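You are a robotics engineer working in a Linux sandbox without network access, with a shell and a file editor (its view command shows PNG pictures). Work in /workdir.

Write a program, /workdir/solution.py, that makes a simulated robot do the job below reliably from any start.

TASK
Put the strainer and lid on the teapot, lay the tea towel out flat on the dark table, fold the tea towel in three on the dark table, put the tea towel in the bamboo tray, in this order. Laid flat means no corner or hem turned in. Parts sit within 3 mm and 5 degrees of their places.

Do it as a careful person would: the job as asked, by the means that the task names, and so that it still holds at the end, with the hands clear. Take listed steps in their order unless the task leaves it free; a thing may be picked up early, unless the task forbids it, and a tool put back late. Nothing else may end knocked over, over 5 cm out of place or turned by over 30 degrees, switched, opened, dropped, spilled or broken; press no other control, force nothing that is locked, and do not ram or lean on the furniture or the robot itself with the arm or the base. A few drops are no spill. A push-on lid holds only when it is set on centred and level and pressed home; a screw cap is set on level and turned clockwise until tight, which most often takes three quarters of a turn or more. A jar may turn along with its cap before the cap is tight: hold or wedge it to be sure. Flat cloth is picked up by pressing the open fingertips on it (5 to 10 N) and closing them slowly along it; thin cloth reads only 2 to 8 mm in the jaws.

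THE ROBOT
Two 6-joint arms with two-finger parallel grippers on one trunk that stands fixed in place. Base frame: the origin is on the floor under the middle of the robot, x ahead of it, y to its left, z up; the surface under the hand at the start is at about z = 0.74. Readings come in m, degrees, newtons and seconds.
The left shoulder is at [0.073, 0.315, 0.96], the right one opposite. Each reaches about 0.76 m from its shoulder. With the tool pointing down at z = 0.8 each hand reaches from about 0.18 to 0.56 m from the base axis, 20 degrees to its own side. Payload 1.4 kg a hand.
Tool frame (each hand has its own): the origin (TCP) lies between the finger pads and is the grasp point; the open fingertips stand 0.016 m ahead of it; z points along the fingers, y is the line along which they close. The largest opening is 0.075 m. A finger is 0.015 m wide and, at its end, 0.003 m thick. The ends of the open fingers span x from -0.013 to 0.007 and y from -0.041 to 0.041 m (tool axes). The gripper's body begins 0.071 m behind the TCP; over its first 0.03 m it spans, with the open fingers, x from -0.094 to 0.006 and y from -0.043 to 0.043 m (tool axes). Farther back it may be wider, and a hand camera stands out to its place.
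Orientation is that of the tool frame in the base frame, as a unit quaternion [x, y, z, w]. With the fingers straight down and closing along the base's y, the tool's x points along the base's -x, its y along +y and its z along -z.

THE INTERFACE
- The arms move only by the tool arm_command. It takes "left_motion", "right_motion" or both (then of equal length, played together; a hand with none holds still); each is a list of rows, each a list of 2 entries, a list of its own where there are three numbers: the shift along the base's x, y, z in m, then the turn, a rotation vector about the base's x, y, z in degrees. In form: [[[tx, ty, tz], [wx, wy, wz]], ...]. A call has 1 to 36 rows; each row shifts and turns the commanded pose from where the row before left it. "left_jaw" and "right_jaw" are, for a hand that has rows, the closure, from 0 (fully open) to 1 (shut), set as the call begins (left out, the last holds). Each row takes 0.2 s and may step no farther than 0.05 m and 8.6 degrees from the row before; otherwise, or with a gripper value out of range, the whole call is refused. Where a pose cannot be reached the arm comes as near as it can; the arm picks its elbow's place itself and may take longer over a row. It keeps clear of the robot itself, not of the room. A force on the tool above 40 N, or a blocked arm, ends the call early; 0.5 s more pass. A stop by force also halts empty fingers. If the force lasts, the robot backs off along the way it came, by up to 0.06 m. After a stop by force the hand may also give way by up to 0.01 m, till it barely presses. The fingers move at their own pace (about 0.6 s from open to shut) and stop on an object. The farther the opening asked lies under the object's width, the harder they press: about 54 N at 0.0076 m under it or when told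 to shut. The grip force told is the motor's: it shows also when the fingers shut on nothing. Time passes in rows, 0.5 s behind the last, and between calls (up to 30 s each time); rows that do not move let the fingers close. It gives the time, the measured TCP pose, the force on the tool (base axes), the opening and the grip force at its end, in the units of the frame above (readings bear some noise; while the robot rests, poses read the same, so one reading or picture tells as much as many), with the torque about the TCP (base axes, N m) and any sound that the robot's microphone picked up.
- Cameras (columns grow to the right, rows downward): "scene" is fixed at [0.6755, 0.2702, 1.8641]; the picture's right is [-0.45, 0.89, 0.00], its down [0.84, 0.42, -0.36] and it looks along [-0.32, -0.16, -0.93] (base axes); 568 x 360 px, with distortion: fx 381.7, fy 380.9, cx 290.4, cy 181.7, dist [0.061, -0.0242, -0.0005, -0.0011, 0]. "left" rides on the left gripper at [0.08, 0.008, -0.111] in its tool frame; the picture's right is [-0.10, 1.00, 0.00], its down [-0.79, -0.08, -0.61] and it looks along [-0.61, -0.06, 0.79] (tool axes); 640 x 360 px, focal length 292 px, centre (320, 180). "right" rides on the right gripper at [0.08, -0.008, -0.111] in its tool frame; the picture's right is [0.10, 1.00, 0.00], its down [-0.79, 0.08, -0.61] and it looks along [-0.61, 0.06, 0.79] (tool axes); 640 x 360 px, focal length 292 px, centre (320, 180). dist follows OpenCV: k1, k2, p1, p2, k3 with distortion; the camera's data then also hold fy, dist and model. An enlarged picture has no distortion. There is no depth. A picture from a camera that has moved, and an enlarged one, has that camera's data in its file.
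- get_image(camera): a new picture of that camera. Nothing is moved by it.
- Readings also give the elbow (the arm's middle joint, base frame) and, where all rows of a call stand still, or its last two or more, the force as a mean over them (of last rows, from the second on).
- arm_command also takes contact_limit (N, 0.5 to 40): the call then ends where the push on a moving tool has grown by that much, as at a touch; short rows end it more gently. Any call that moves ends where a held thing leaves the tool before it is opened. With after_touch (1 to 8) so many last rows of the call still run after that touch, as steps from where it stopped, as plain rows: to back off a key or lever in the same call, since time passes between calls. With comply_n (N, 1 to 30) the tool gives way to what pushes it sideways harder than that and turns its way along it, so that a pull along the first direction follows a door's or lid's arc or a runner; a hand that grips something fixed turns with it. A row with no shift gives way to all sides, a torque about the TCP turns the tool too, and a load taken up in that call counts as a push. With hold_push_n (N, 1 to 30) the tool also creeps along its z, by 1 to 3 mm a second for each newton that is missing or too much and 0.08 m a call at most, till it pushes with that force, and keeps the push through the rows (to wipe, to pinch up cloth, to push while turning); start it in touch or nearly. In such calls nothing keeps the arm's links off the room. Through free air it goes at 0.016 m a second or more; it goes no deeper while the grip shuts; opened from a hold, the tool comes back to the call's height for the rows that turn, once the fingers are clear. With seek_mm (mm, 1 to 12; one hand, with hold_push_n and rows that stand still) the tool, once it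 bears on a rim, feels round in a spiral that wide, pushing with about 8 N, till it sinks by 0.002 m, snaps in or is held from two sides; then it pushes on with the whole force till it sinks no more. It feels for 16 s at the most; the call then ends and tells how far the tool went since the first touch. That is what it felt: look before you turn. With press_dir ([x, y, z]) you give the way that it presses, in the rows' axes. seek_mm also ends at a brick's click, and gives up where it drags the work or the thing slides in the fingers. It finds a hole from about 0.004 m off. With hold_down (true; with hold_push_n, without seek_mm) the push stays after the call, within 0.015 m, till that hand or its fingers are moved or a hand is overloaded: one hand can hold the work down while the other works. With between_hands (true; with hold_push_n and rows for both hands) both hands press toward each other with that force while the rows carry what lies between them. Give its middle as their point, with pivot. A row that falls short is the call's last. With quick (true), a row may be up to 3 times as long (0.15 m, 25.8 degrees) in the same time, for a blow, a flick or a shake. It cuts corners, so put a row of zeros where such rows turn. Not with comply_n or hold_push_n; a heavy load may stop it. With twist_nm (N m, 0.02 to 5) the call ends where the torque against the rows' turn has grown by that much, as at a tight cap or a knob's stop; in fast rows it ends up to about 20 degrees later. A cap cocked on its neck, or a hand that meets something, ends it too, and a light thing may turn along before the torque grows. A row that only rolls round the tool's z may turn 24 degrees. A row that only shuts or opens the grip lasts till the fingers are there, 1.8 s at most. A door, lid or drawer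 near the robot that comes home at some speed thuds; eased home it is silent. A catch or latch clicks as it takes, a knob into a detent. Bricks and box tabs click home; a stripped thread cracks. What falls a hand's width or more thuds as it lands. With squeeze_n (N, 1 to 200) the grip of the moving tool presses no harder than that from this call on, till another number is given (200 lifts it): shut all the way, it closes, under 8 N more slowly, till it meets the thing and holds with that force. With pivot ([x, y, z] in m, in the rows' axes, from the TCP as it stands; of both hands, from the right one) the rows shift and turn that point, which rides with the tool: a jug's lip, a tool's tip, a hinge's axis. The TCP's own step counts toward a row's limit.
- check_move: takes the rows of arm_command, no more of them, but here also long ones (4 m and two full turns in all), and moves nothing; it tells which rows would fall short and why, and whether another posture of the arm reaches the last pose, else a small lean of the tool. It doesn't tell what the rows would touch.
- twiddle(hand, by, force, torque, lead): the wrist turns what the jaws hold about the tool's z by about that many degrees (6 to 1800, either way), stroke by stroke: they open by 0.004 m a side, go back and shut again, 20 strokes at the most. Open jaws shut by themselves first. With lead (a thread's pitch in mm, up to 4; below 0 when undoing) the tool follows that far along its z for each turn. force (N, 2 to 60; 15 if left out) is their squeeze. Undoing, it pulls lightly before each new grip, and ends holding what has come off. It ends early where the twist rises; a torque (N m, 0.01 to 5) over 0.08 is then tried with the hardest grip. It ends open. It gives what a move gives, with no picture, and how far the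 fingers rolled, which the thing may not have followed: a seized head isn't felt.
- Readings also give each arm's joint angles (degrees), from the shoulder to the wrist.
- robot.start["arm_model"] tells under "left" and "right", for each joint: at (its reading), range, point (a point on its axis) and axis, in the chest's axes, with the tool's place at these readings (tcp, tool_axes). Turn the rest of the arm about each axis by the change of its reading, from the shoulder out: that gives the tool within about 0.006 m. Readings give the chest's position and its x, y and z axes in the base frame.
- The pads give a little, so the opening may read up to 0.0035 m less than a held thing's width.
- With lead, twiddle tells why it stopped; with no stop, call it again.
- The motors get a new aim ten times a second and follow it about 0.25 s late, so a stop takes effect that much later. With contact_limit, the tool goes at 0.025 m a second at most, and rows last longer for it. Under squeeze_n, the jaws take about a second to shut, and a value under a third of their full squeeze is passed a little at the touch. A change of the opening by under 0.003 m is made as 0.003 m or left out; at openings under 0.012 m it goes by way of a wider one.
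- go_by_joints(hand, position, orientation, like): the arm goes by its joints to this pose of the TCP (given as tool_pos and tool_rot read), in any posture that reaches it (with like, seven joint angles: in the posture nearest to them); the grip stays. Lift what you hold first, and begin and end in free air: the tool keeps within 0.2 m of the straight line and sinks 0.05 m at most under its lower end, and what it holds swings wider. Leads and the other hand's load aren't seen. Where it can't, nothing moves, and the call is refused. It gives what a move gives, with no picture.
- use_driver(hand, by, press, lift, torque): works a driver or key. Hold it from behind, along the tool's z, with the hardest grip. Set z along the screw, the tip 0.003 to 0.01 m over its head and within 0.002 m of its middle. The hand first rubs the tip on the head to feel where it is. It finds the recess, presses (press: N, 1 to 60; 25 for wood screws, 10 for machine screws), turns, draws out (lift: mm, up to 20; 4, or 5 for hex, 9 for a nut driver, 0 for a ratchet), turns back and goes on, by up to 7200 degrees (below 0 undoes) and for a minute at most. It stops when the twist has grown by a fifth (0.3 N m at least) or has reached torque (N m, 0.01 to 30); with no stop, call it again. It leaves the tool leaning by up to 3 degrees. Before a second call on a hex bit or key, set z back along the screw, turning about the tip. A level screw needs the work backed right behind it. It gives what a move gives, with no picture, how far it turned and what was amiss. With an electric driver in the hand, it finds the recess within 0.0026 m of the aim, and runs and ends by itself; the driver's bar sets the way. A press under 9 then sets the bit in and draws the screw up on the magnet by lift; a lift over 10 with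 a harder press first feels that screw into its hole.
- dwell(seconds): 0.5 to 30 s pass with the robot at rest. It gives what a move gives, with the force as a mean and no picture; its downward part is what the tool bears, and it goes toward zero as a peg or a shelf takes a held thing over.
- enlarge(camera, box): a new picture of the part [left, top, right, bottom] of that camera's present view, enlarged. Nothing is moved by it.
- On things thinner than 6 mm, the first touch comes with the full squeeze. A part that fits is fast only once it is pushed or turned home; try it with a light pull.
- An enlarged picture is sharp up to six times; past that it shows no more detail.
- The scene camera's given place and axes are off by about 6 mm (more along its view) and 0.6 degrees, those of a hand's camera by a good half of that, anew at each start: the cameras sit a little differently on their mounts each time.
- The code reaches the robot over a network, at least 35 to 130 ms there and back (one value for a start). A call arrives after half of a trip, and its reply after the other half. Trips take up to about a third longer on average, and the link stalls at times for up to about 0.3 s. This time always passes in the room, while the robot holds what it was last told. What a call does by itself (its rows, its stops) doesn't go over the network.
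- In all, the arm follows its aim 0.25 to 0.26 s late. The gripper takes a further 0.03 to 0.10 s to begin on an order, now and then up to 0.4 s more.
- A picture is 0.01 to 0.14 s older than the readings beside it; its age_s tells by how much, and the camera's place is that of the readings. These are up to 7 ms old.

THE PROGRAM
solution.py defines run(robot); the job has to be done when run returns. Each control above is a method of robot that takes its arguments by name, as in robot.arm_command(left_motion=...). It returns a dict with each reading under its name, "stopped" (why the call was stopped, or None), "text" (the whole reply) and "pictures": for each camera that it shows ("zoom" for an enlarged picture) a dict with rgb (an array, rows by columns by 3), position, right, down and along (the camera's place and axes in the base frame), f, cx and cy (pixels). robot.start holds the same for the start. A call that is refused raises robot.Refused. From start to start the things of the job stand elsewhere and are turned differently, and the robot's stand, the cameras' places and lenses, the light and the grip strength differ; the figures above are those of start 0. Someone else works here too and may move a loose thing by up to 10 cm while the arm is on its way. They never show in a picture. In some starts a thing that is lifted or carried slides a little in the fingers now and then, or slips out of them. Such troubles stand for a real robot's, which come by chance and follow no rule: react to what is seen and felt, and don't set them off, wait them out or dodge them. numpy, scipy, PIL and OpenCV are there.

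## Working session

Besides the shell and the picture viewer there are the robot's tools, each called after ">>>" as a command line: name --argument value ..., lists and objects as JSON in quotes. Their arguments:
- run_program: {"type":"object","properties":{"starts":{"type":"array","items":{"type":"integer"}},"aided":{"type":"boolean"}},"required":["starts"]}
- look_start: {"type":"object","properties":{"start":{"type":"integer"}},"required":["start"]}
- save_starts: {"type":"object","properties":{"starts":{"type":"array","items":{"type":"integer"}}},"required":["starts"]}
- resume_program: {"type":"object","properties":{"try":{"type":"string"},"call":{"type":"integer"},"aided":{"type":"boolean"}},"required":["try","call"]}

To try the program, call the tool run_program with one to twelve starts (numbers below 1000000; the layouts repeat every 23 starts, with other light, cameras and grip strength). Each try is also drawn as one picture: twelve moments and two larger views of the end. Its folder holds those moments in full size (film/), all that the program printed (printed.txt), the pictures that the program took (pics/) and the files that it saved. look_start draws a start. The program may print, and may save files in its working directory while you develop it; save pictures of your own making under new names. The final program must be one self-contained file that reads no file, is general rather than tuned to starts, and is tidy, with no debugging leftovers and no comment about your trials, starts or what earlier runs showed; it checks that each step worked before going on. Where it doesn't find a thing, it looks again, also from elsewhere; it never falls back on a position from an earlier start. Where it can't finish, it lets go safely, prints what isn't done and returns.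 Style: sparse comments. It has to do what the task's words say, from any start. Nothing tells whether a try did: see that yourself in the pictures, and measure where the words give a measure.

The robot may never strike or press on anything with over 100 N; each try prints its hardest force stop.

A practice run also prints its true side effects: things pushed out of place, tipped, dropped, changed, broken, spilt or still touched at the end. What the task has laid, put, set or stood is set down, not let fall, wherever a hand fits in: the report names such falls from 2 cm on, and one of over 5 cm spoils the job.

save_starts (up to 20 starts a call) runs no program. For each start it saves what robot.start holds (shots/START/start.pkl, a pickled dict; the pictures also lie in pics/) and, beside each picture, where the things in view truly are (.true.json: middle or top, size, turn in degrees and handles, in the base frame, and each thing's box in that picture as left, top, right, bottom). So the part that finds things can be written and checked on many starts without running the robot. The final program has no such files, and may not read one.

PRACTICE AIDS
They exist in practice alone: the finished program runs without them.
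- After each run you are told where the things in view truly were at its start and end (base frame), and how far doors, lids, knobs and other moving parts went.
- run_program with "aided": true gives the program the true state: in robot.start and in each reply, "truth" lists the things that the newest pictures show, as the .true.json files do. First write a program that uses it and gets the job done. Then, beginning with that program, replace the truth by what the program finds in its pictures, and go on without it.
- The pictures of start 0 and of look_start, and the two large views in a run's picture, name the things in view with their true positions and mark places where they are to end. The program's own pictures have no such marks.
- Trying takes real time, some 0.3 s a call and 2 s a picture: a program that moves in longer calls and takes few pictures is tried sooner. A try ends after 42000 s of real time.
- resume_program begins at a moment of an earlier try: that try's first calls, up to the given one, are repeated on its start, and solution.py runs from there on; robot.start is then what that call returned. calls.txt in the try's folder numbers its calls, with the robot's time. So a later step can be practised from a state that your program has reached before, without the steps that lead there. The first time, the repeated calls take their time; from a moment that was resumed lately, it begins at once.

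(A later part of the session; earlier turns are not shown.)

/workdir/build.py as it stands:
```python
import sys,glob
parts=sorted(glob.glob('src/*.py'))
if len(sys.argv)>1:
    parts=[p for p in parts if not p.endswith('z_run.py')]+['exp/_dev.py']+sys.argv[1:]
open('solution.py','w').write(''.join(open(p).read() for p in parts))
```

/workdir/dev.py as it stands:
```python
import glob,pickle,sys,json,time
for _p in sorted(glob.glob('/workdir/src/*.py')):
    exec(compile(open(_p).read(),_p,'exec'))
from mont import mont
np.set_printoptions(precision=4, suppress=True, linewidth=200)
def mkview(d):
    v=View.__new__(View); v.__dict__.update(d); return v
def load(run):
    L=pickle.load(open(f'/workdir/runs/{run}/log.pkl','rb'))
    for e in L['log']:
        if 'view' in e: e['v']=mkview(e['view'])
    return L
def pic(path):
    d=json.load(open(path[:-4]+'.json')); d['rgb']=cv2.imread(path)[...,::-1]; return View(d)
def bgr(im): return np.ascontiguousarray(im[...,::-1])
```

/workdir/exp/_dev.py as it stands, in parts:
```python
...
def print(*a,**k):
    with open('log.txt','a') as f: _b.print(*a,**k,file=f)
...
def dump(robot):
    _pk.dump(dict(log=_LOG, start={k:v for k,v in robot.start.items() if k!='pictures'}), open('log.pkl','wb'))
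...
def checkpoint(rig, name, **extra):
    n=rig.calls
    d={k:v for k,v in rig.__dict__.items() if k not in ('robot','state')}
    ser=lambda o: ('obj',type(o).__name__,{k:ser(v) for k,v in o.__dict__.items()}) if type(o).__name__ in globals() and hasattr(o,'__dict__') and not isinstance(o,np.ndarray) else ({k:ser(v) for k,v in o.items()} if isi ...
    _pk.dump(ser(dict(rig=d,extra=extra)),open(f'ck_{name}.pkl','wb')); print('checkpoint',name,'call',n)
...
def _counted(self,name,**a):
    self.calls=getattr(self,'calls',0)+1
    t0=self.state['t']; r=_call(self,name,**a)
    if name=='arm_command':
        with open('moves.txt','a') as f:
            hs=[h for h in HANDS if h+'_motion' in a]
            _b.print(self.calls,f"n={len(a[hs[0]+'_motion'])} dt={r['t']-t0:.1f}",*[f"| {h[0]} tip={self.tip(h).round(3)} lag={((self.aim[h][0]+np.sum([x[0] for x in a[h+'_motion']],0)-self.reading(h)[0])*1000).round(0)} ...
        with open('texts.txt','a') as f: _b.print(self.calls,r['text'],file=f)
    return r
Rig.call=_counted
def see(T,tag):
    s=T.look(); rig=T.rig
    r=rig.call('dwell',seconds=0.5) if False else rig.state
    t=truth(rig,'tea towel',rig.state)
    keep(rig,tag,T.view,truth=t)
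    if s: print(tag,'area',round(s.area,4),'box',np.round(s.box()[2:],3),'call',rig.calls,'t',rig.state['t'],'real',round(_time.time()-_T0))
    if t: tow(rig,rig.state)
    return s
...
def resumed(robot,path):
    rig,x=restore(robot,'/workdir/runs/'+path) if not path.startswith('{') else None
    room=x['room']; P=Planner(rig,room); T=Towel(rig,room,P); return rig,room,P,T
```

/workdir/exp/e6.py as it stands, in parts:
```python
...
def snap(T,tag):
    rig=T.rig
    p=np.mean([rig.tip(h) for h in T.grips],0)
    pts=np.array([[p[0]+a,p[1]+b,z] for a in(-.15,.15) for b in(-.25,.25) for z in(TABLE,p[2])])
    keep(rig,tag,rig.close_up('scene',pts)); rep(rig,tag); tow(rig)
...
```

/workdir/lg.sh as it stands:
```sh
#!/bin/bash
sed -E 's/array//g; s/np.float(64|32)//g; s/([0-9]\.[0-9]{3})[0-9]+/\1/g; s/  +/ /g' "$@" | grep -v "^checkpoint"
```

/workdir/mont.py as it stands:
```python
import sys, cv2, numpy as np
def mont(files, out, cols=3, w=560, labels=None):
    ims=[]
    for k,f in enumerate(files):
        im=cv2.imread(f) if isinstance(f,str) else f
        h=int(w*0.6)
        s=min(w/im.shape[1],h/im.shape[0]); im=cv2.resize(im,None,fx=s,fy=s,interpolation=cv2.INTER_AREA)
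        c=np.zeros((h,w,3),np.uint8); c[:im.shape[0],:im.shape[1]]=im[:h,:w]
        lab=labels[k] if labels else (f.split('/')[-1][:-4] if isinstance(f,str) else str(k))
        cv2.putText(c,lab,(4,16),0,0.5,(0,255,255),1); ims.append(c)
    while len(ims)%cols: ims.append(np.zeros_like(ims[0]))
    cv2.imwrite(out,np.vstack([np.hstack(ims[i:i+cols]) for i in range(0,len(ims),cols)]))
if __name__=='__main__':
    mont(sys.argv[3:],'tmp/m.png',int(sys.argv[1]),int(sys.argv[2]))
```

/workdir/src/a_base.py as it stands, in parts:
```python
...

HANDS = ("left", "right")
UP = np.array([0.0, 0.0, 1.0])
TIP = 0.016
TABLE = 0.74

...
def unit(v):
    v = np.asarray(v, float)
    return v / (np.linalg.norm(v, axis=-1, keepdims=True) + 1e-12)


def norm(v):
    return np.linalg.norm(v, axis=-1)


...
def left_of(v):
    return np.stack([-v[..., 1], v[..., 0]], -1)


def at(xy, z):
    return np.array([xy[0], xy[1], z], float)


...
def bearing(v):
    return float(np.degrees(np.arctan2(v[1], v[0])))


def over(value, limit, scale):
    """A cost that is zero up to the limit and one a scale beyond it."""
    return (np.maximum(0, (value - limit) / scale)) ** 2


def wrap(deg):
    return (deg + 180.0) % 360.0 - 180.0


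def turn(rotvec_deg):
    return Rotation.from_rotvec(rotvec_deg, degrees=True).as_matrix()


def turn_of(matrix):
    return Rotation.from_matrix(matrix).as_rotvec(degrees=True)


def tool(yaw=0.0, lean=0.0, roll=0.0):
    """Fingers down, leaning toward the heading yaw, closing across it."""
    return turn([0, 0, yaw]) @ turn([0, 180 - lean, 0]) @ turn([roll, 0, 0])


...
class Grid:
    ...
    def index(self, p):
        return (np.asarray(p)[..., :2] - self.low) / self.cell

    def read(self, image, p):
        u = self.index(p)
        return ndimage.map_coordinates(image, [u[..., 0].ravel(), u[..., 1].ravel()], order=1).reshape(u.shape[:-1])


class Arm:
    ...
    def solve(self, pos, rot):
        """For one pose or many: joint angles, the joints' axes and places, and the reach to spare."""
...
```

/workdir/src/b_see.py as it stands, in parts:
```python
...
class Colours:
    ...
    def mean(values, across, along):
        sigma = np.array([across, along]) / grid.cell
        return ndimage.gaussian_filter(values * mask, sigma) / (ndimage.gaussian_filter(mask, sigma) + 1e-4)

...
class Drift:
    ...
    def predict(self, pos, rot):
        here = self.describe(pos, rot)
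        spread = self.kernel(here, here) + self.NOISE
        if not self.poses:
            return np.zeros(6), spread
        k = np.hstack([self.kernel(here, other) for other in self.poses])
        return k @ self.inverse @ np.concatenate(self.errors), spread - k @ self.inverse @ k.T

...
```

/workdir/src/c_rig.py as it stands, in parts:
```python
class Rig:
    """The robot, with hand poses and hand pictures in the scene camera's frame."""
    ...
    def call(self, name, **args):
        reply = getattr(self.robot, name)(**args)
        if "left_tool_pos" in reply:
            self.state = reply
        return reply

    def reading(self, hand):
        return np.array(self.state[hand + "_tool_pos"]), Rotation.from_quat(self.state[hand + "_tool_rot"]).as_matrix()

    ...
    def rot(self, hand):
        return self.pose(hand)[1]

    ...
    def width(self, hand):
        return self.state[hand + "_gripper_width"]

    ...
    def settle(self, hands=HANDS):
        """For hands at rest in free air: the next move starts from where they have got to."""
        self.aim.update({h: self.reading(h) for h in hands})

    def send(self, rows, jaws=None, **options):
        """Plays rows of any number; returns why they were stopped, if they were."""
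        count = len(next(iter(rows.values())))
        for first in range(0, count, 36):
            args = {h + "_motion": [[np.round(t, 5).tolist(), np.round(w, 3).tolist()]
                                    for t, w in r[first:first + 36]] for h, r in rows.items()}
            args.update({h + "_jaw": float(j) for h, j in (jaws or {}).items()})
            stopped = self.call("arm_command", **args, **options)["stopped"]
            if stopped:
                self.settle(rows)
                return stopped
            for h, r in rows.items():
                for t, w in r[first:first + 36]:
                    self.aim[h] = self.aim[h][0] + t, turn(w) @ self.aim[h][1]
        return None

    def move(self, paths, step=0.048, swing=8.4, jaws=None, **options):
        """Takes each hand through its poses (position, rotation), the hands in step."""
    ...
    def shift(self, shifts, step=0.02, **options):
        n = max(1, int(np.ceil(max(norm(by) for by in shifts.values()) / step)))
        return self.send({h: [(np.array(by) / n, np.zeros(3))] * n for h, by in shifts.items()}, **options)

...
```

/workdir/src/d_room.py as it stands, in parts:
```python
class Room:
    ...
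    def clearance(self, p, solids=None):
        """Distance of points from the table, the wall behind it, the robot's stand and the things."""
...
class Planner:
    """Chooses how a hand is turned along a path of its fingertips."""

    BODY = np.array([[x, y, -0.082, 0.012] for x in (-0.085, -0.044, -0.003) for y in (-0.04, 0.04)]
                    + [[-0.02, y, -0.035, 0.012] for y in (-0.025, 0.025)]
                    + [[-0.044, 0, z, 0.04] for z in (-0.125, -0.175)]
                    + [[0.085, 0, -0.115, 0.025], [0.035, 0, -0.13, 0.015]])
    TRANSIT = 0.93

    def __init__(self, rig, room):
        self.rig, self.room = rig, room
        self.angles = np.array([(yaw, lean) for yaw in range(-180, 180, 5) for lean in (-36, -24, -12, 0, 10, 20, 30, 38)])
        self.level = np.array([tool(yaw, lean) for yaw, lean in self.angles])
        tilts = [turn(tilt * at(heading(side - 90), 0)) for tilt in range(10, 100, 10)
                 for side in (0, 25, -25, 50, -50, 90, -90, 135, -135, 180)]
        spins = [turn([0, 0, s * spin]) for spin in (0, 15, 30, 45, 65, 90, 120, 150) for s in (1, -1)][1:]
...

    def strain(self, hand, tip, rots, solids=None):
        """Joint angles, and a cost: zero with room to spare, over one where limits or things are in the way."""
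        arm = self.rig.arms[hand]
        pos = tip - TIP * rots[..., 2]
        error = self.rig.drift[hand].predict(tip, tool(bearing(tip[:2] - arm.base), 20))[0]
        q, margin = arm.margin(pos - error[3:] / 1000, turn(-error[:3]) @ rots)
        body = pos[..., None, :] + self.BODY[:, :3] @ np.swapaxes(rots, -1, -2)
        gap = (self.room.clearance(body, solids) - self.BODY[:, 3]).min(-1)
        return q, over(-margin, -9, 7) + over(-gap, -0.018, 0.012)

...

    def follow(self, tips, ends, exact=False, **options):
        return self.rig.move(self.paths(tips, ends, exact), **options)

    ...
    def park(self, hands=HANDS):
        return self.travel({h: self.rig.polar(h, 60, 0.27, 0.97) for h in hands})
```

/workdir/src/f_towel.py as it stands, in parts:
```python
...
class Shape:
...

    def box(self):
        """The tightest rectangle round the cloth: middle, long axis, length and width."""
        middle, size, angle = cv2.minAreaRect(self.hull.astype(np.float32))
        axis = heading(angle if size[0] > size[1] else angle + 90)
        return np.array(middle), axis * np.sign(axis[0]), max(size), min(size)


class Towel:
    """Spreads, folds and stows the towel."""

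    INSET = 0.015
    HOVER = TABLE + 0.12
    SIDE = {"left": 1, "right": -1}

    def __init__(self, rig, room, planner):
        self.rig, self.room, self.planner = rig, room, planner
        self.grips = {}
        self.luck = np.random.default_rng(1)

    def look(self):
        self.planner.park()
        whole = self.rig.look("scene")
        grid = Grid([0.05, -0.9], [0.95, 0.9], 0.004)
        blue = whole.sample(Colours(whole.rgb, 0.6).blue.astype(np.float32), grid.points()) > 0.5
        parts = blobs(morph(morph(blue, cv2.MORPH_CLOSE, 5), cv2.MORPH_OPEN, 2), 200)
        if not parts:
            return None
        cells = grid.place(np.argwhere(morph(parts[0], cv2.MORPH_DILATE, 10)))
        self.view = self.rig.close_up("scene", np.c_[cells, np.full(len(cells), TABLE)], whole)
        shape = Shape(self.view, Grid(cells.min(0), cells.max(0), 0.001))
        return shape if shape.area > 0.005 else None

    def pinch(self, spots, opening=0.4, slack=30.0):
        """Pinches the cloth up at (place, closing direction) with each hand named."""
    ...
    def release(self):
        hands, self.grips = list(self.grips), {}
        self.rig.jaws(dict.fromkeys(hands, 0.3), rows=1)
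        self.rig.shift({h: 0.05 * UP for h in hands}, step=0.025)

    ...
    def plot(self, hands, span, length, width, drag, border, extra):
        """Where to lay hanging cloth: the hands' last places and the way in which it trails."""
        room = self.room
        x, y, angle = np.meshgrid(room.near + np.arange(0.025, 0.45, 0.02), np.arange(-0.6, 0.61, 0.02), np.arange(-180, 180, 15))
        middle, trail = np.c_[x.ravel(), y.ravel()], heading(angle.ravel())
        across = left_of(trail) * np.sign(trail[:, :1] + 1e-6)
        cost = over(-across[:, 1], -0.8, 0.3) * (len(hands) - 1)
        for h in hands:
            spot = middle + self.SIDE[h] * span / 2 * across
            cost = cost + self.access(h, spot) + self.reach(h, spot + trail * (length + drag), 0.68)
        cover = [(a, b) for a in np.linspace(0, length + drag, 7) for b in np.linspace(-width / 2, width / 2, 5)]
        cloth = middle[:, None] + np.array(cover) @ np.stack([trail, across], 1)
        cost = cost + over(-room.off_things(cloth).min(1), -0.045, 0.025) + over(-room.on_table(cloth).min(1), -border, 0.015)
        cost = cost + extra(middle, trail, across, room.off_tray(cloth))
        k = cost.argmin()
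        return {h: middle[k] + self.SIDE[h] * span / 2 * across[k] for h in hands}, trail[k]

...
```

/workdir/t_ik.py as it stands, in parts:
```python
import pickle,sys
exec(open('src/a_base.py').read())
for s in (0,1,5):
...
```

View /workdir/tmp/m.png

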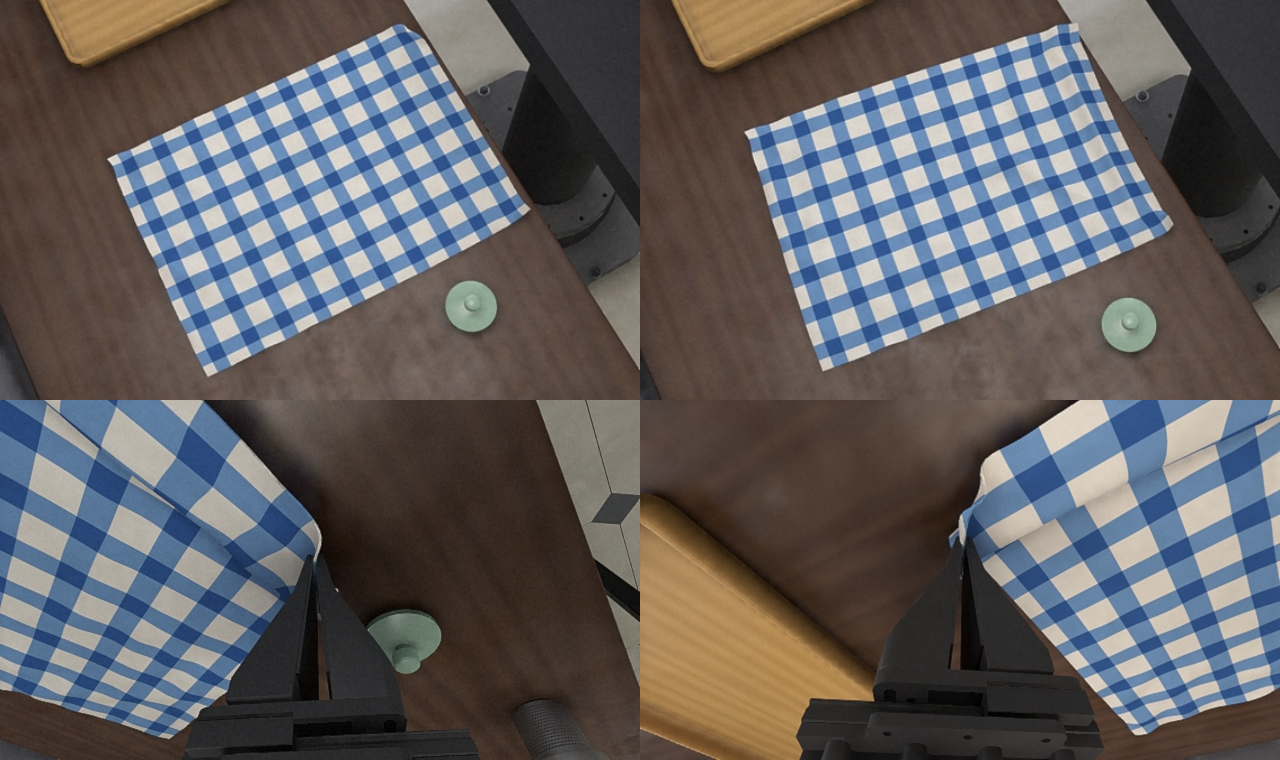

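```bash
cd /workdir && python3 - <<'E'
import re
p='src/d_room.py'; s=open(p).read()
a=s.index('    def strain('); b=s.index('    def follow(')
s=s[:a]+'''    def strain(self, hand, tip, rots, other=None):
        """Joint angles, and a cost that is over one where limits, things or the other hand are in the way."""
        arm = self.rig.arms[hand]
        pos = tip - TIP * rots[..., 2]
        error = self.rig.drift[hand].predict(tip, tool(bearing(tip[:2] - arm.base), 20))[0]
        q, margin = arm.margin(pos - error[3:] / 1000, turn(-error[:3]) @ rots)
        body = pos[..., None, :] + self.BODY[:, :3] @ np.swapaxes(rots, -1, -2)
        gap = (self.room.clearance(body) - self.BODY[:, 3]).min(-1)
        cost = over(-margin, -9, 7) + over(-gap, -0.018, 0.012)
        if other is not None:
            side = (body - (tip + other) / 2) @ unit((tip - other) * [1, 1, 0]) - self.BODY[:, 3]
            cost = cost + over(-side.min(-1), -0.02, 0.012) + over(-side[..., -1], -0.08, 0.012)
        return q, cost

    def grips(self, spots, slack=30.0):
        """Turns for pinches at (place, closing direction), clear of things and of each other; and their cost."""
        rots, total = {}, 0
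        for hand, (spot, closing) in spots.items():
            other = at(spots[OTHER[hand]][0], TABLE) if len(spots) == 2 else None
            askew = abs(wrap(2 * (self.angles[:, 0] + 90 - bearing(closing)))) / 2
            (q, low), (_, high) = (self.strain(hand, at(spot, z), self.level, other) for z in (TABLE, TABLE + 0.06))
            cost = (askew / slack) ** 2 + (self.angles[:, 1] / 45) ** 2 + (q[:, 5] / 200) ** 2 + 2 * (low + high)
            rots[hand], total = self.level[cost.argmin()], total + cost.min()
        return rots, total

    def route(self, hand, tips, wishes, others, end=None):
        """Poses through the tips that work the wrist little and keep near the wished turns."""
        best, joints, back = np.zeros(1), self.rig.arms[hand].solve(*self.rig.reading(hand))[0][None], []
        for k, (tip, wish, other) in enumerate(zip(tips, wishes, others)):
            outward = turn([0, 0, bearing(tip[:2] - self.rig.arms[hand].base)])
            rots = end[None] if end is not None and k == len(tips) - 1 else outward @ self.changes @ outward.T @ wish
            q, cost = self.strain(hand, tip, rots, other)
            cost = 4 * cost + 0.5 * (3 - np.einsum("nij,ij->n", rots, wish))
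            keep = np.argsort(cost)[:500]
            total = best[:, None] + (((joints[:, None] - q[keep]) / 45) ** 2).sum(-1) + cost[keep]
            best, joints = total.min(0), q[keep]
            back.append((rots[keep], total.argmin(0)))
        path, k = [], best.argmin()
        for tip, (rots, previous) in zip(tips[::-1], back[::-1]):
            path.append((tip - TIP * rots[k][:, 2], rots[k]))
            k = previous[k]
        return path[::-1]

    def paths(self, tips, ends, exact=False):
        """Poses that take the fingertips through their points while the hands turn toward the given ends."""
        tips = {h: np.r_[[self.rig.tip(h)], points] for h, points in tips.items()}
        legs = np.max([norm(np.diff(points, axis=0)) for points in tips.values()], 0)
        knots = np.concatenate([k + np.arange(1, n + 1) / n for k, n in enumerate(np.ceil(legs / 0.09 + 1e-6))])
        share = np.interp(knots, range(len(legs) + 1), np.r_[0, np.cumsum(legs + 1e-6)])
        tips = {h: np.stack([np.interp(knots, range(len(points)), c) for c in points.T], 1) for h, points in tips.items()}
        paths = {}
        for h, points in tips.items():
            start = self.rig.rot(h)
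            change = turn_of(ends[h] @ start.T)
            wishes = [turn(change * s) @ start for s in share / share[-1]]
            paths[h] = self.route(h, points, wishes, tips.get(OTHER[h], [None] * len(points)), ends[h] if exact else None)
        return paths

'''+s[b:]
s=s.replace('''                    + [[-0.044, 0, z, 0.04] for z in (-0.125, -0.175)]
                    + [[0.085, 0, -0.115, 0.025], [0.035, 0, -0.13, 0.015]])''','''                    + [[0.085, 0, -0.115, 0.025], [0.035, 0, -0.13, 0.015]]
                    + [[-0.044, 0, z, 0.04] for z in (-0.125, -0.175)])''')
open(p,'w').write(s)
p='src/a_base.py'; s=open(p).read()
s=s.replace('HANDS = ("left", "right")\n','HANDS = ("left", "right")\nOTHER = {"left": "right", "right": "left"}\nSIDE = {"left": 1, "right": -1}\n')
open(p,'w').write(s)
p='src/c_rig.py'; s=open(p).read()
s=s.replace('''            stopped = self.call("arm_command", **args, **options)["stopped"]
''','''            reply = self.call("arm_command", **args, **options)
            stopped = reply["stopped"] or ("fell short" if "out of reach" in reply["text"] else None)
''')
open(p,'w').write(s)
p='src/f_towel.py'; s=open(p).read()
s=s.replace('self.SIDE','SIDE').replace('    SIDE = {"left": 1, "right": -1}\n','')
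s=s.replace('''    def look(self):
        self.planner.park()
        whole''','''    def look(self):
        if not self.grips:
            self.planner.park()
        whole''')
s=s.replace('''    def box(self):''','''    def extreme(self, direction):
        return self.hull[np.argmax(self.hull @ direction)]

    def box(self):''')
open(p,'w').write(s)
p='exp/_dev.py'; s=open(p).read()
s=s.replace("""'STOP '+r['stopped'] if r['stopped'] else '',file=f)""","""'STOP '+r['stopped'] if r['stopped'] else '',*['!!'+l for l in r['text'].split('\\n') if 'out of reach' in l or 'leant' in l],file=f)""")
s=s.replace("""        with open('texts.txt','a') as f: _b.print(self.calls,r['text'],file=f)\n""","")
open(p,'w').write(s)
E
cat > exp/e10.py <<'E'
def spots_for(C,a,kinds):
    out={}
    for h in HANDS:
        b=unit(C[OTHER[h]]-C[h]); i=unit(a+b)
        out[h]={'tip':(C[h]+.012*i,i),'bis':(C[h]+.015*i,left_of(i))}[kinds[h]]
    return out
def hands(rig,tag):
    for h in HANDS: keep(rig,tag,rig.look(h))
@guarded
def run(robot):
    rig,room,P,T=resumed(robot,'011_start9/ck_s4.pkl')
    s=see(T,'s0'); m,a,L,W=s.box(); b=left_of(a)
    C={h:s.extreme(-a+SIDE[h]*b) for h in HANDS}
    sp=spots_for(C,a,dict(left='tip',right='bis'))
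    print('pinch',T.pinch(sp,.45,15),[rig.width(h) for h in HANDS])
    p={h:sp[h][0]-SIDE[h]*b*.004 for h in HANDS}
    back=(p['left'][0]+p['right'][0])/2-(room.near-.03)
    P.follow({h:[at(p[h],.79),at(p[h]-a*back,.86)] for h in HANDS},T.grips,step=.03)
    s=see(T,'held'); F={h:s.extreme(a+SIDE[h]*b) for h in HANDS}; print(F)
    b=unit(F['left']-F['right']); a=-left_of(b); d=norm(p['left']-p['right'])
    mid=(F['left']+F['right'])/2-a*(.143+.012)
    g={h:mid+SIDE[h]*b*d/2 for h in HANDS}
    ends={h:turn(25*at(b,0))@T.grips[h] for h in HANDS}
    P.follow({h:[at(g[h]-a*.12,.86),at(g[h]-a*.04,.81),at(g[h],.755)] for h in HANDS},ends,step=.03)
    T.snap('f1'); hands(rig,'~h1'); T.release()
    s=see(T,'s1'); checkpoint(rig,'s1',room=room)
    F={h:s.extreme(a+SIDE[h]*b) for h in HANDS}; N={h:s.extreme(-a+SIDE[h]*b) for h in HANDS}; print(F,N)
    sp=spots_for(F,-a,dict(left='bis',right='tip'))
    print('pinch',T.pinch(sp,.45,15),[rig.width(h) for h in HANDS])
    p={h:sp[h][0]-SIDE[h]*b*.004 for h in HANDS}
    D=np.mean([(F[h]-N[h])@a for h in HANDS])-.025
    ends={h:turn(-35*at(b,0))@T.grips[h] for h in HANDS}
    P.follow({h:[at(p[h]-a*D*u,z) for u,z in((.05,.785),(.25,.83),(.5,.85),(.8,.82),(1,.765))] for h in HANDS},ends,step=.03)
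    T.snap('f2'); hands(rig,'~h2'); T.release()
    s=see(T,'s2'); checkpoint(rig,'s2',room=room)
    m,a,L,W=s.box(); a=a*np.sign(a[1]); h='right'
    print('pinch',T.pinch({h:(m,left_of(a))},0.1,10),rig.width(h))
    print(bearing(-T.grips[h][:2,0]))
    rig.shift({h:[0,0,.07]}); T.snap('l1'); rig.shift({h:[0,0,.07]}); T.snap('l2'); keep(rig,'~h3',rig.look(h))
    y=bearing(-T.grips[h][:2,0]); ang=wrap(-y)
    ends={h:turn([0,0,ang])@T.grips[h]}
    P.follow({h:[at(m,.9),at(room.tray[0],.9)]},ends,exact=True,step=.03); T.snap('over')
    P.follow({h:[at(room.tray[0],.755)]},ends,exact=True,step=.02); T.snap('down'); T.release()
    s=see(T,'s3')
E
python3 build.py exp/e10.py && python3 t15.py 011_start9 s4 2>&1 | tail -30 | ./lg.sh | cut -c1-200
```

```text
pinch True [0.052, 0.052]
held area 0.121 box [0.428 0.305] call 12 t 296.9 real 1
 towel [[0.637, -0.162, 0.744], [0.672, 0.13, 0.741], [0.268, 0.173, 0.756], [0.231, -0.103, 0.74]] open 0.97 top 0.756 sides [0.294 0.407 0.279 0.41 ] diag [0.499 0.499]
{'left': ([0.676, 0.122]), 'right': ([ 0.64 , -0.172])}
[f1] t=296.9 real=1 | l: [0.516 0.123 0.77 ] F=[-1. -1. -1.] w=52.4 gf=0.0 | r: [ 0.488 -0.141 0.77 ] F=[-2. 7. -3.] w=52.7 gf=0.0
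 towel [[0.637, -0.162, 0.744], [0.672, 0.13, 0.741], [0.268, 0.173, 0.756], [0.231, -0.103, 0.74]] open 0.97 top 0.756 sides [0.294 0.407 0.279 0.41 ] diag [0.499 0.499]
s1 area 0.121 box [0.428 0.305] call 21 t 296.9 real 1
 towel [[0.637, -0.162, 0.744], [0.672, 0.13, 0.741], [0.268, 0.173, 0.756], [0.231, -0.103, 0.74]] open 0.97 top 0.756 sides [0.294 0.407 0.279 0.41 ] diag [0.499 0.499]
{'left': ([0.676, 0.122]), 'right': ([ 0.64 , -0.172])} {'left': ([0.268, 0.164]), 'right': ([ 0.234, -0.124])}
left 18 [0.652 0.121 0.866] [ 0.57 0.06 -0.82] margin -2.9
left 3 [0.651 0.121 0.776] [ 0.57 0.06 -0.82] margin 0.6
pinch True [0.052, 0.052]
[f2] t=296.9 real=2 | l: [0.278 0.158 0.78 ] F=[-1. -1. -1.] w=52.4 gf=0.0 | r: [ 0.246 -0.113 0.78 ] F=[-2. 7. -3.] w=52.7 gf=0.0
 towel [[0.637, -0.162, 0.744], [0.672, 0.13, 0.741], [0.268, 0.173, 0.756], [0.231, -0.103, 0.74]] open 0.97 top 0.756 sides [0.294 0.407 0.279 0.41 ] diag [0.499 0.499]
s2 area 0.121 box [0.428 0.305] call 36 t 296.9 real 2
 towel [[0.637, -0.162, 0.744], [0.672, 0.13, 0.741], [0.268, 0.173, 0.756], [0.231, -0.103, 0.74]] open 0.97 top 0.756 sides [0.294 0.407 0.279 0.41 ] diag [0.499 0.499]
pinch True 0.052
-5.0
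[l1] t=296.9 real=2 | r: [0.447 0.002 0.811] F=[-2. 7. -3.] w=52.7 gf=0.0
 towel [[0.637, -0.162, 0.744], [0.672, 0.13, 0.741], [0.268, 0.173, 0.756], [0.231, -0.103, 0.74]] open 0.97 top 0.756 sides [0.294 0.407 0.279 0.41 ] diag [0.499 0.499]
[l2] t=296.9 real=2 | r: [0.447 0.001 0.88 ] F=[-2. 7. -3.] w=52.7 gf=0.0
 towel [[0.637, -0.162, 0.744], [0.672, 0.13, 0.741], [0.268, 0.173, 0.756], [0.231, -0.103, 0.74]] open 0.97 top 0.756 sides [0.294 0.407 0.279 0.41 ] diag [0.499 0.499]
[over] t=296.9 real=2 | r: [ 0.463 -0.366 0.916] F=[-2. 7. -3.] w=52.7 gf=0.0
 towel [[0.637, -0.162, 0.744], [0.672, 0.13, 0.741], [0.268, 0.173, 0.756], [0.231, -0.103, 0.74]] open 0.97 top 0.756 sides [0.294 0.407 0.279 0.41 ] diag [0.499 0.499]
[down] t=296.9 real=2 | r: [ 0.463 -0.366 0.771] F=[-2. 7. -3.] w=52.7 gf=0.0
 towel [[0.637, -0.162, 0.744], [0.672, 0.13, 0.741], [0.268, 0.173, 0.756], [0.231, -0.103, 0.74]] open 0.97 top 0.756 sides [0.294 0.407 0.279 0.41 ] diag [0.499 0.499]
s3 area 0.121 box [0.428 0.305] call 55 t 296.9 real 3
 towel [[0.637, -0.162, 0.744], [0.672, 0.13, 0.741], [0.268, 0.173, 0.756], [0.231, -0.103, 0.74]] open 0.97 top 0.756 sides [0.294 0.407 0.279 0.41 ] diag [0.499 0.499]
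```

>>> resume_program --try "runs/011_start9" --call 91 --aided true

```text
start 9: the program ran to its end; ended at 222 s after 55 calls; force stops 0; side effects: none; picture: runs/013_start9/film.png
truly, at the start (base frame, m): teapot middle [0.554, 0.346, 0.778], turned -81.0 degrees; tea strainer middle [0.321, 0.429, 0.77], turned -38.0 degrees; teapot lid middle [0.366, 0.245, 0.757], turned -143.0 degrees; tea towel middle [0.456, -0.075, 0.761], its own corners [[0.382, 0.016, 0.741], [0.395, -0.081, 0.741], [0.566, -0.156, 0.744], [0.476, -0.155, 0.765]], 19% lying open; dark table top [0.535, 0.0, 0.74], turned -90.0 degrees; towel tray top [0.46, -0.36, 0.746], turned -90.0 degrees; bamboo tray middle [0.46, -0.36, 0.751], turned -90.0 degrees
truly, at the end (base frame, m): teapot middle [0.554, 0.346, 0.778], turned -81.0 degrees; tea strainer middle [0.321, 0.429, 0.77], turned -38.0 degrees; teapot lid middle [0.366, 0.245, 0.757], turned -143.0 degrees; tea towel middle [0.437, -0.296, 0.759], its own corners [[0.437, -0.389, 0.747], [0.51, -0.349, 0.785], [0.471, -0.218, 0.772], [0.269, -0.207, 0.757]], 35% lying open; dark table top [0.535, 0.0, 0.74], turned -90.0 degrees; towel tray top [0.46, -0.36, 0.746], turned -90.0 degrees; bamboo tray middle [0.46, -0.36, 0.751], turned -90.0 degrees
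```

```bash
cd /workdir && ./lg.sh runs/013_start9/log.txt | cut -c1-230; grep -E "STOP|!!" runs/013_start9/moves.txt | cut -c1-400; cat > tags.py <<'E'
# python3 tags.py RUN COLS W tag... : montage of logged views
from dev import *
run,C,W=sys.argv[1],int(sys.argv[2]),int(sys.argv[3]); tags=sys.argv[4:]
ims=[]
for e in load(run)['log']:
    if 'v' in e and (not tags or e['tag'] in tags):
        im=cv2.resize(bgr(e['v'].rgb),(W,W*5//8),interpolation=cv2.INTER_AREA); cv2.putText(im,e['tag'],(3,14),0,0.5,(0,255,255),1); ims.append(im)
cv2.imwrite('tmp/m.png',np.vstack([np.hstack((ims[i:i+C]+[0*ims[0]]*C)[:C]) for i in range(0,len(ims),C)]))
E
python3 tags.py 013_start9 4 400
```

```text
s0 area 0.098 box [0.41 0.284] call 3 t 149.9 real 889
 towel [[0.659, -0.112, 0.741], [0.535, 0.097, 0.741], [0.25, 0.143, 0.76], [0.244, -0.126, 0.741]] open 0.82 top 0.766 sides [0.243 0.289 0.27 0.415] diag [0.482 0.367]
pinch False [0.001, 0.0]
held area 0.092 box [0.425 0.254] call 12 t 160.2 real 937
 towel [[0.616, -0.076, 0.741], [0.482, 0.113, 0.741], [0.198, 0.132, 0.857], [0.211, -0.104, 0.718]] open 0.77 top 0.857 sides [0.232 0.307 0.274 0.407] diag [0.481 0.348]
{'left': ([0.578, 0.108]), 'right': ([ 0.62 , -0.083])}
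[f1] t=163.3 real=963 | l: [0.42 0.081 0.77 ] F=[-7. 3. 3.] w=1.4 gf=44.4 | r: [ 0.464 -0.124 0.771] F=[-10. -2. 1.] w=0.0 gf=32.0
 towel [[0.617, -0.076, 0.741], [0.482, 0.113, 0.741], [0.418, 0.087, 0.756], [0.245, -0.115, 0.756]] open 0.62 top 0.774 sides [0.232 0.071 0.266 0.374] diag [0.258 0.329]
s1 area 0.077 box [0.409 0.273] call 21 t 170.0 real 995
 towel [[0.617, -0.076, 0.741], [0.482, 0.113, 0.741], [0.434, 0.103, 0.748], [0.246, -0.115, 0.755]] open 0.63 top 0.775 sides [0.232 0.05 0.288 0.373] diag [0.256 0.328]
{'left': ([0.578, 0.108]), 'right': ([ 0.62 , -0.083])} {'left': ([0.323, 0.14 ]), 'right': ([ 0.227, -0.133])}
pinch False [0.002, 0.0]
[f2] t=183.7 real=1069 | l: [0.29 0.031 0.779] F=[3. 0. 4.] w=2.0 gf=51.2 | r: [ 0.32 -0.143 0.774] F=[0. 0. 1.] w=0.0 gf=29.1
 towel [[0.424, 0.025, 0.761], [0.358, 0.064, 0.753], [0.373, 0.089, 0.762], [0.263, -0.12, 0.759]] open 0.3 top 0.781 sides [0.077 0.031 0.236 0.217] diag [0.082 0.207]
s2 area 0.037 box [0.273 0.213] call 36 t 189.7 real 1098
 towel [[0.425, 0.023, 0.758], [0.361, 0.064, 0.752], [0.376, 0.089, 0.762], [0.264, -0.12, 0.759]] open 0.31 top 0.785 sides [0.076 0.031 0.237 0.215] diag [0.082 0.208]
pinch True 0.004
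100.0
[l1] t=205.2 real=1232 | r: [0.337 0.012 0.805] F=[-6. -7. 1.] w=4.1 gf=17.1
 towel [[0.388, 0.013, 0.748], [0.328, 0.063, 0.807], [0.36, 0.086, 0.754], [0.272, -0.115, 0.751]] open 0.25 top 0.821 sides [0.098 0.066 0.219 0.173] diag [0.078 0.195]
[l2] t=206.7 real=1249 | r: [0.336 0.015 0.874] F=[-2. -4. -2.] w=4.1 gf=17.4
 towel [[0.377, 0.015, 0.806], [0.329, 0.064, 0.876], [0.35, 0.083, 0.748], [0.272, -0.115, 0.751]] open 0.2 top 0.89 sides [0.098 0.131 0.213 0.176] diag [0.093 0.226]
[over] t=210.6 real=1289 | r: [ 0.463 -0.366 0.915] F=[10. -0. 1.] w=4.1 gf=17.7
 towel [[0.443, -0.365, 0.838], [0.499, -0.353, 0.917], [0.47, -0.222, 0.773], [0.268, -0.207, 0.758]] open 0.3 top 0.93 sides [0.098 0.197 0.203 0.249] diag [0.159 0.316]
[down] t=212.8 real=1310 | r: [ 0.465 -0.366 0.773] F=[ 2. -1. 3.] w=4.1 gf=18.0
 towel [[0.437, -0.386, 0.747], [0.501, -0.353, 0.777], [0.471, -0.218, 0.772], [0.269, -0.207, 0.757]] open 0.35 top 0.807 sides [0.078 0.138 0.203 0.246] diag [0.173 0.275]
s3 area 0.044 box [0.283 0.219] call 55 t 222.2 real 1368
 towel [[0.437, -0.389, 0.747], [0.51, -0.349, 0.785], [0.471, -0.218, 0.772], [0.269, -0.207, 0.757]] open 0.35 top 0.807 sides [0.092 0.137 0.203 0.248] diag [0.176 0.281]
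1 n=30 dt=1.0 | l tip=[ 0.263 -0.111  0.854] lag=[-69. 624. 114.] z=[-0.1 -0.1 -1. ] F=[0. 0. 1.] w=45.2/0 | r tip=[ 0.655 -0.11   0.869] lag=[-448. -431.  101.] z=[ 0.6 -0.1 -0.8] F=[3. 1. 1.] w=44.9/0 STOP stopped in row 1 (left hand): the arm was blocked (arm near the other arm); the commanded pose is now the measured one !!left hand out of reach, approached as far as the arm can: row 1 (row 1:
8 n=4 dt=0.7 | l tip=[0.257 0.125 0.758] lag=[ -0.  -1. -33.] z=[ 0.  0. -1.] F=[-0. -0.  1.] w=41.1/0 | r tip=[ 0.27  -0.085  0.764] lag=[ -1.  -2. -39.] z=[ 0.2  0.2 -0.9] F=[-1. -0.  1.] w=40.8/0  !!right hand out of reach, approached as far as the arm can: row 1 (row 1: the arm would meet the robot's body; short by 0.006 m and 0.0 degrees)
```

View /workdir/tmp/m.png

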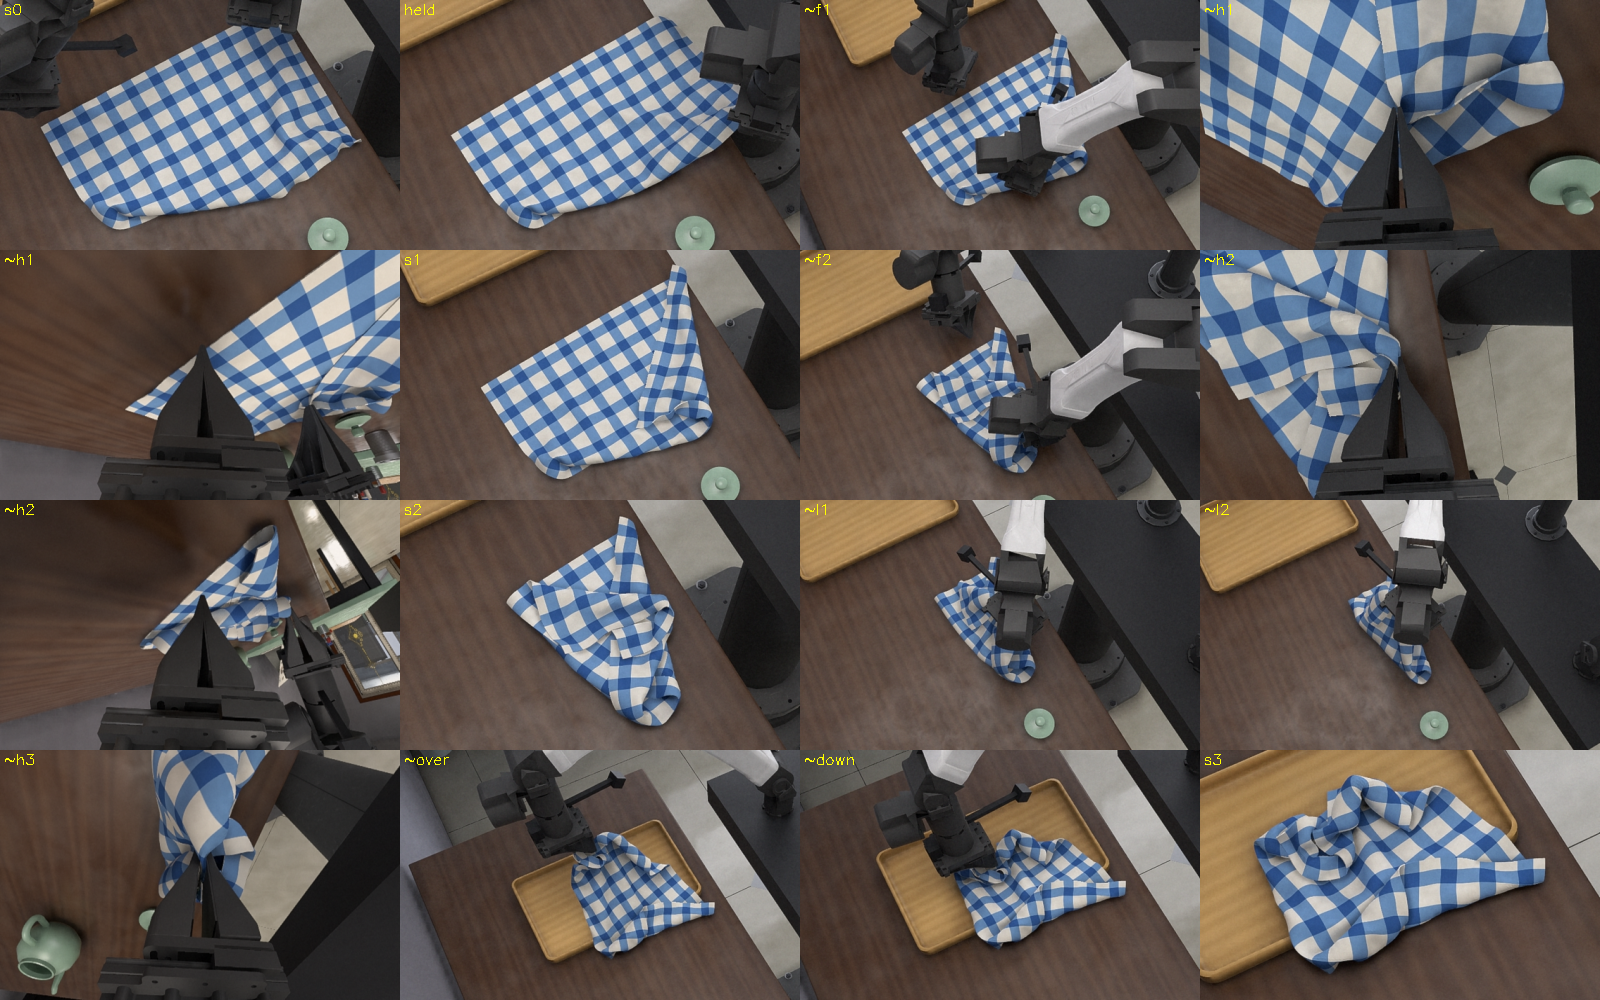

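```bash
cd /workdir && wc -l runs/011_start9/calls.txt runs/013_start9/calls.txt; sed -n '1,2p;119,121p;209,212p' runs/011_start9/calls.txt | cut -c1-150; sed -n '22,32p' runs/013_start9/moves.txt | cut -c1-250
```

```text
 210 runs/011_start9/calls.txt
 146 runs/013_start9/calls.txt
 356 total
1 2.6 s arm_command
2 2.6 s get_image
119 191.2 s enlarge
120 192.5 s arm_command
121 192.5 s get_image
209 296.9 s get_image
210 297.0 s enlarge
41 n=2 dt=5.8 | r tip=[0.339 0.014 0.742] lag=[ -3.   1. -17.] z=[ 0. -0. -1.] F=[-0. -0.  7.] w=4.1/18 
42 n=4 dt=1.3 | r tip=[0.337 0.011 0.789] lag=[-1.  4.  6.] z=[ 0. -0. -1.] F=[-6. -7.  1.] w=4.1/17 
44 n=4 dt=1.5 | r tip=[0.336 0.014 0.858] lag=[-1.  2.  7.] z=[ 0. -0. -1.] F=[-2. -4. -2.] w=4.1/17 
47 n=15 dt=3.9 | r tip=[ 0.463 -0.366  0.899] lag=[ 3. -0.  1.] z=[ 0. -0. -1.] F=[10. -0.  1.] w=4.1/18 
49 n=8 dt=2.2 | r tip=[ 0.466 -0.367  0.757] lag=[ 0.  0. -2.] z=[ 0. -0. -1.] F=[ 2. -1.  3.] w=4.1/18 
51 n=1 dt=5.7 | r tip=[ 0.464 -0.367  0.754] lag=[2. 0. 1.] z=[-0. -0. -1.] F=[ 0. -0.  1.] w=53.0/0 
52 n=2 dt=0.9 | r tip=[ 0.464 -0.367  0.8  ] lag=[2. 0. 5.] z=[-0. -0. -1.] F=[11. -1. -1.] w=53.0/0 
53 n=10 dt=2.8 | l tip=[0.195 0.536 0.969] lag=[-0. -2.  1.] z=[ 0.  0. -1.] F=[-2. -1. -1.] w=53.0/0 | r tip=[ 0.195 -0.535  0.965] lag=[-0.  1.  5.] z=[ 0. -0. -1.] F=[-1.  3. -2.] w=53.0/0 
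```

```bash
cd /workdir && sed -n '1,21p' runs/013_start9/moves.txt | cut -c1-250 | grep -E "^(2[5-9]|3[01]) "
```

```text
25 n=3 dt=3.2 | l tip=[0.571 0.096 0.771] lag=[-1. -0. -2.] z=[ 0.  -0.4 -0.9] F=[14. -2. -1.] w=41.5/0 | r tip=[ 0.614 -0.076  0.78 ] lag=[ -4.  -0. -11.] z=[ 0.3  0.4 -0.9] F=[-14.  -4.   1.] w=41.1/0 
26 n=4 dt=1.4 | l tip=[0.575 0.09  0.744] lag=[ -5.   5. -19.] z=[ 0.1 -0.4 -0.9] F=[5. 0. 2.] w=41.5/0 | r tip=[ 0.619 -0.073  0.743] lag=[ -8.  -4. -18.] z=[ 0.3  0.4 -0.8] F=[-4. -2.  5.] w=41.1/0 
27 n=2 dt=1.3 | l tip=[0.576 0.088 0.743] lag=[ -6.   7. -19.] z=[ 0.1 -0.4 -0.9] F=[-1.  1.  4.] w=2.0/51 | r tip=[ 0.621 -0.068  0.744] lag=[-10.  -8. -19.] z=[ 0.4  0.4 -0.8] F=[-3. -1.  4.] w=0.0/29 
28 n=13 dt=3.4 | l tip=[0.287 0.026 0.764] lag=[-3.  3. -0.] z=[-0.1 -0.4 -0.9] F=[3. 0. 4.] w=2.0/51 | r tip=[ 0.323 -0.133  0.762] lag=[-0. -2.  3.] z=[ 0.2  0.6 -0.8] F=[0. 0. 1.] w=0.0/29 
```

```bash
cd /workdir
cat > exp/e11.py <<'E'
@guarded
def run(robot):
    rig=Rig(robot); rig.park(); rig.move({'right':[(np.array([.38,-.2,.9]),tool(0,0))]}); rig.settle()
    rng=np.random.default_rng(0); out=[]; n=0; h='right'
    while n<700:
        z=rng.choice([.756,.756,.756,.8,.86,.93]); y=rng.uniform(-.5,.15)
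        R=tool(rng.uniform(-100,140),rng.choice([0,rng.uniform(-36,38)]))
        p=np.array([.33,y,z])
        if not all(rig.arms[h].margin(p-[d,0,0],R)[1]>2 for d in(0,.06,.11)): continue
        n+=1
        p0,r0=rig.reading(h); w=turn_of(R@r0.T)
        rows=[[((p-p0)/6).tolist(),(w/6).tolist()]]*6+[[[-.006,0,0],[0,0,0]]]*30
        try: t=robot.check_move(right_motion=rows)['text']
        except robot.Refused as e: t='REF '+str(e)
        out.append((p,R,t))
    _pk.dump(out,open('probe.pkl','wb'))
E
python3 build.py exp/e11.py
```

```text
(no output)
```

>>> run_program --starts '[0]' --aided true

```text
start 0: the program ran to its end; ended at 62 s after 702 calls; force stops 0; side effects: none; picture: runs/014_start0/film.png
truly, at the start (base frame, m): teapot middle [0.397, 0.52, 0.778], turned 62.0 degrees; tea strainer middle [0.283, 0.29, 0.77], turned -4.0 degrees; teapot lid middle [0.353, 0.19, 0.757], turned -62.0 degrees; tea towel middle [0.385, -0.03, 0.76], its own corners [[0.403, 0.072, 0.741], [0.347, 0.009, 0.741], [0.399, -0.177, 0.741], [0.389, -0.053, 0.796]], 18% lying open; dark table top [0.485, 0.05, 0.74], turned -90.0 degrees; towel tray top [0.41, -0.31, 0.746], turned -90.0 degrees; bamboo tray middle [0.41, -0.31, 0.751], turned -90.0 degrees
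truly, at the end (base frame, m): teapot middle [0.397, 0.52, 0.778], turned 62.0 degrees; tea strainer middle [0.283, 0.29, 0.77], turned -4.0 degrees; teapot lid middle [0.353, 0.19, 0.757], turned -62.0 degrees; tea towel middle [0.385, -0.03, 0.76], its own corners [[0.403, 0.072, 0.741], [0.347, 0.009, 0.741], [0.399, -0.177, 0.741], [0.389, -0.053, 0.796]], 18% lying open; dark table top [0.485, 0.05, 0.74], turned -90.0 degrees; towel tray top [0.41, -0.31, 0.746], turned -90.0 degrees; bamboo tray middle [0.41, -0.31, 0.751], turned -90.0 degrees
```

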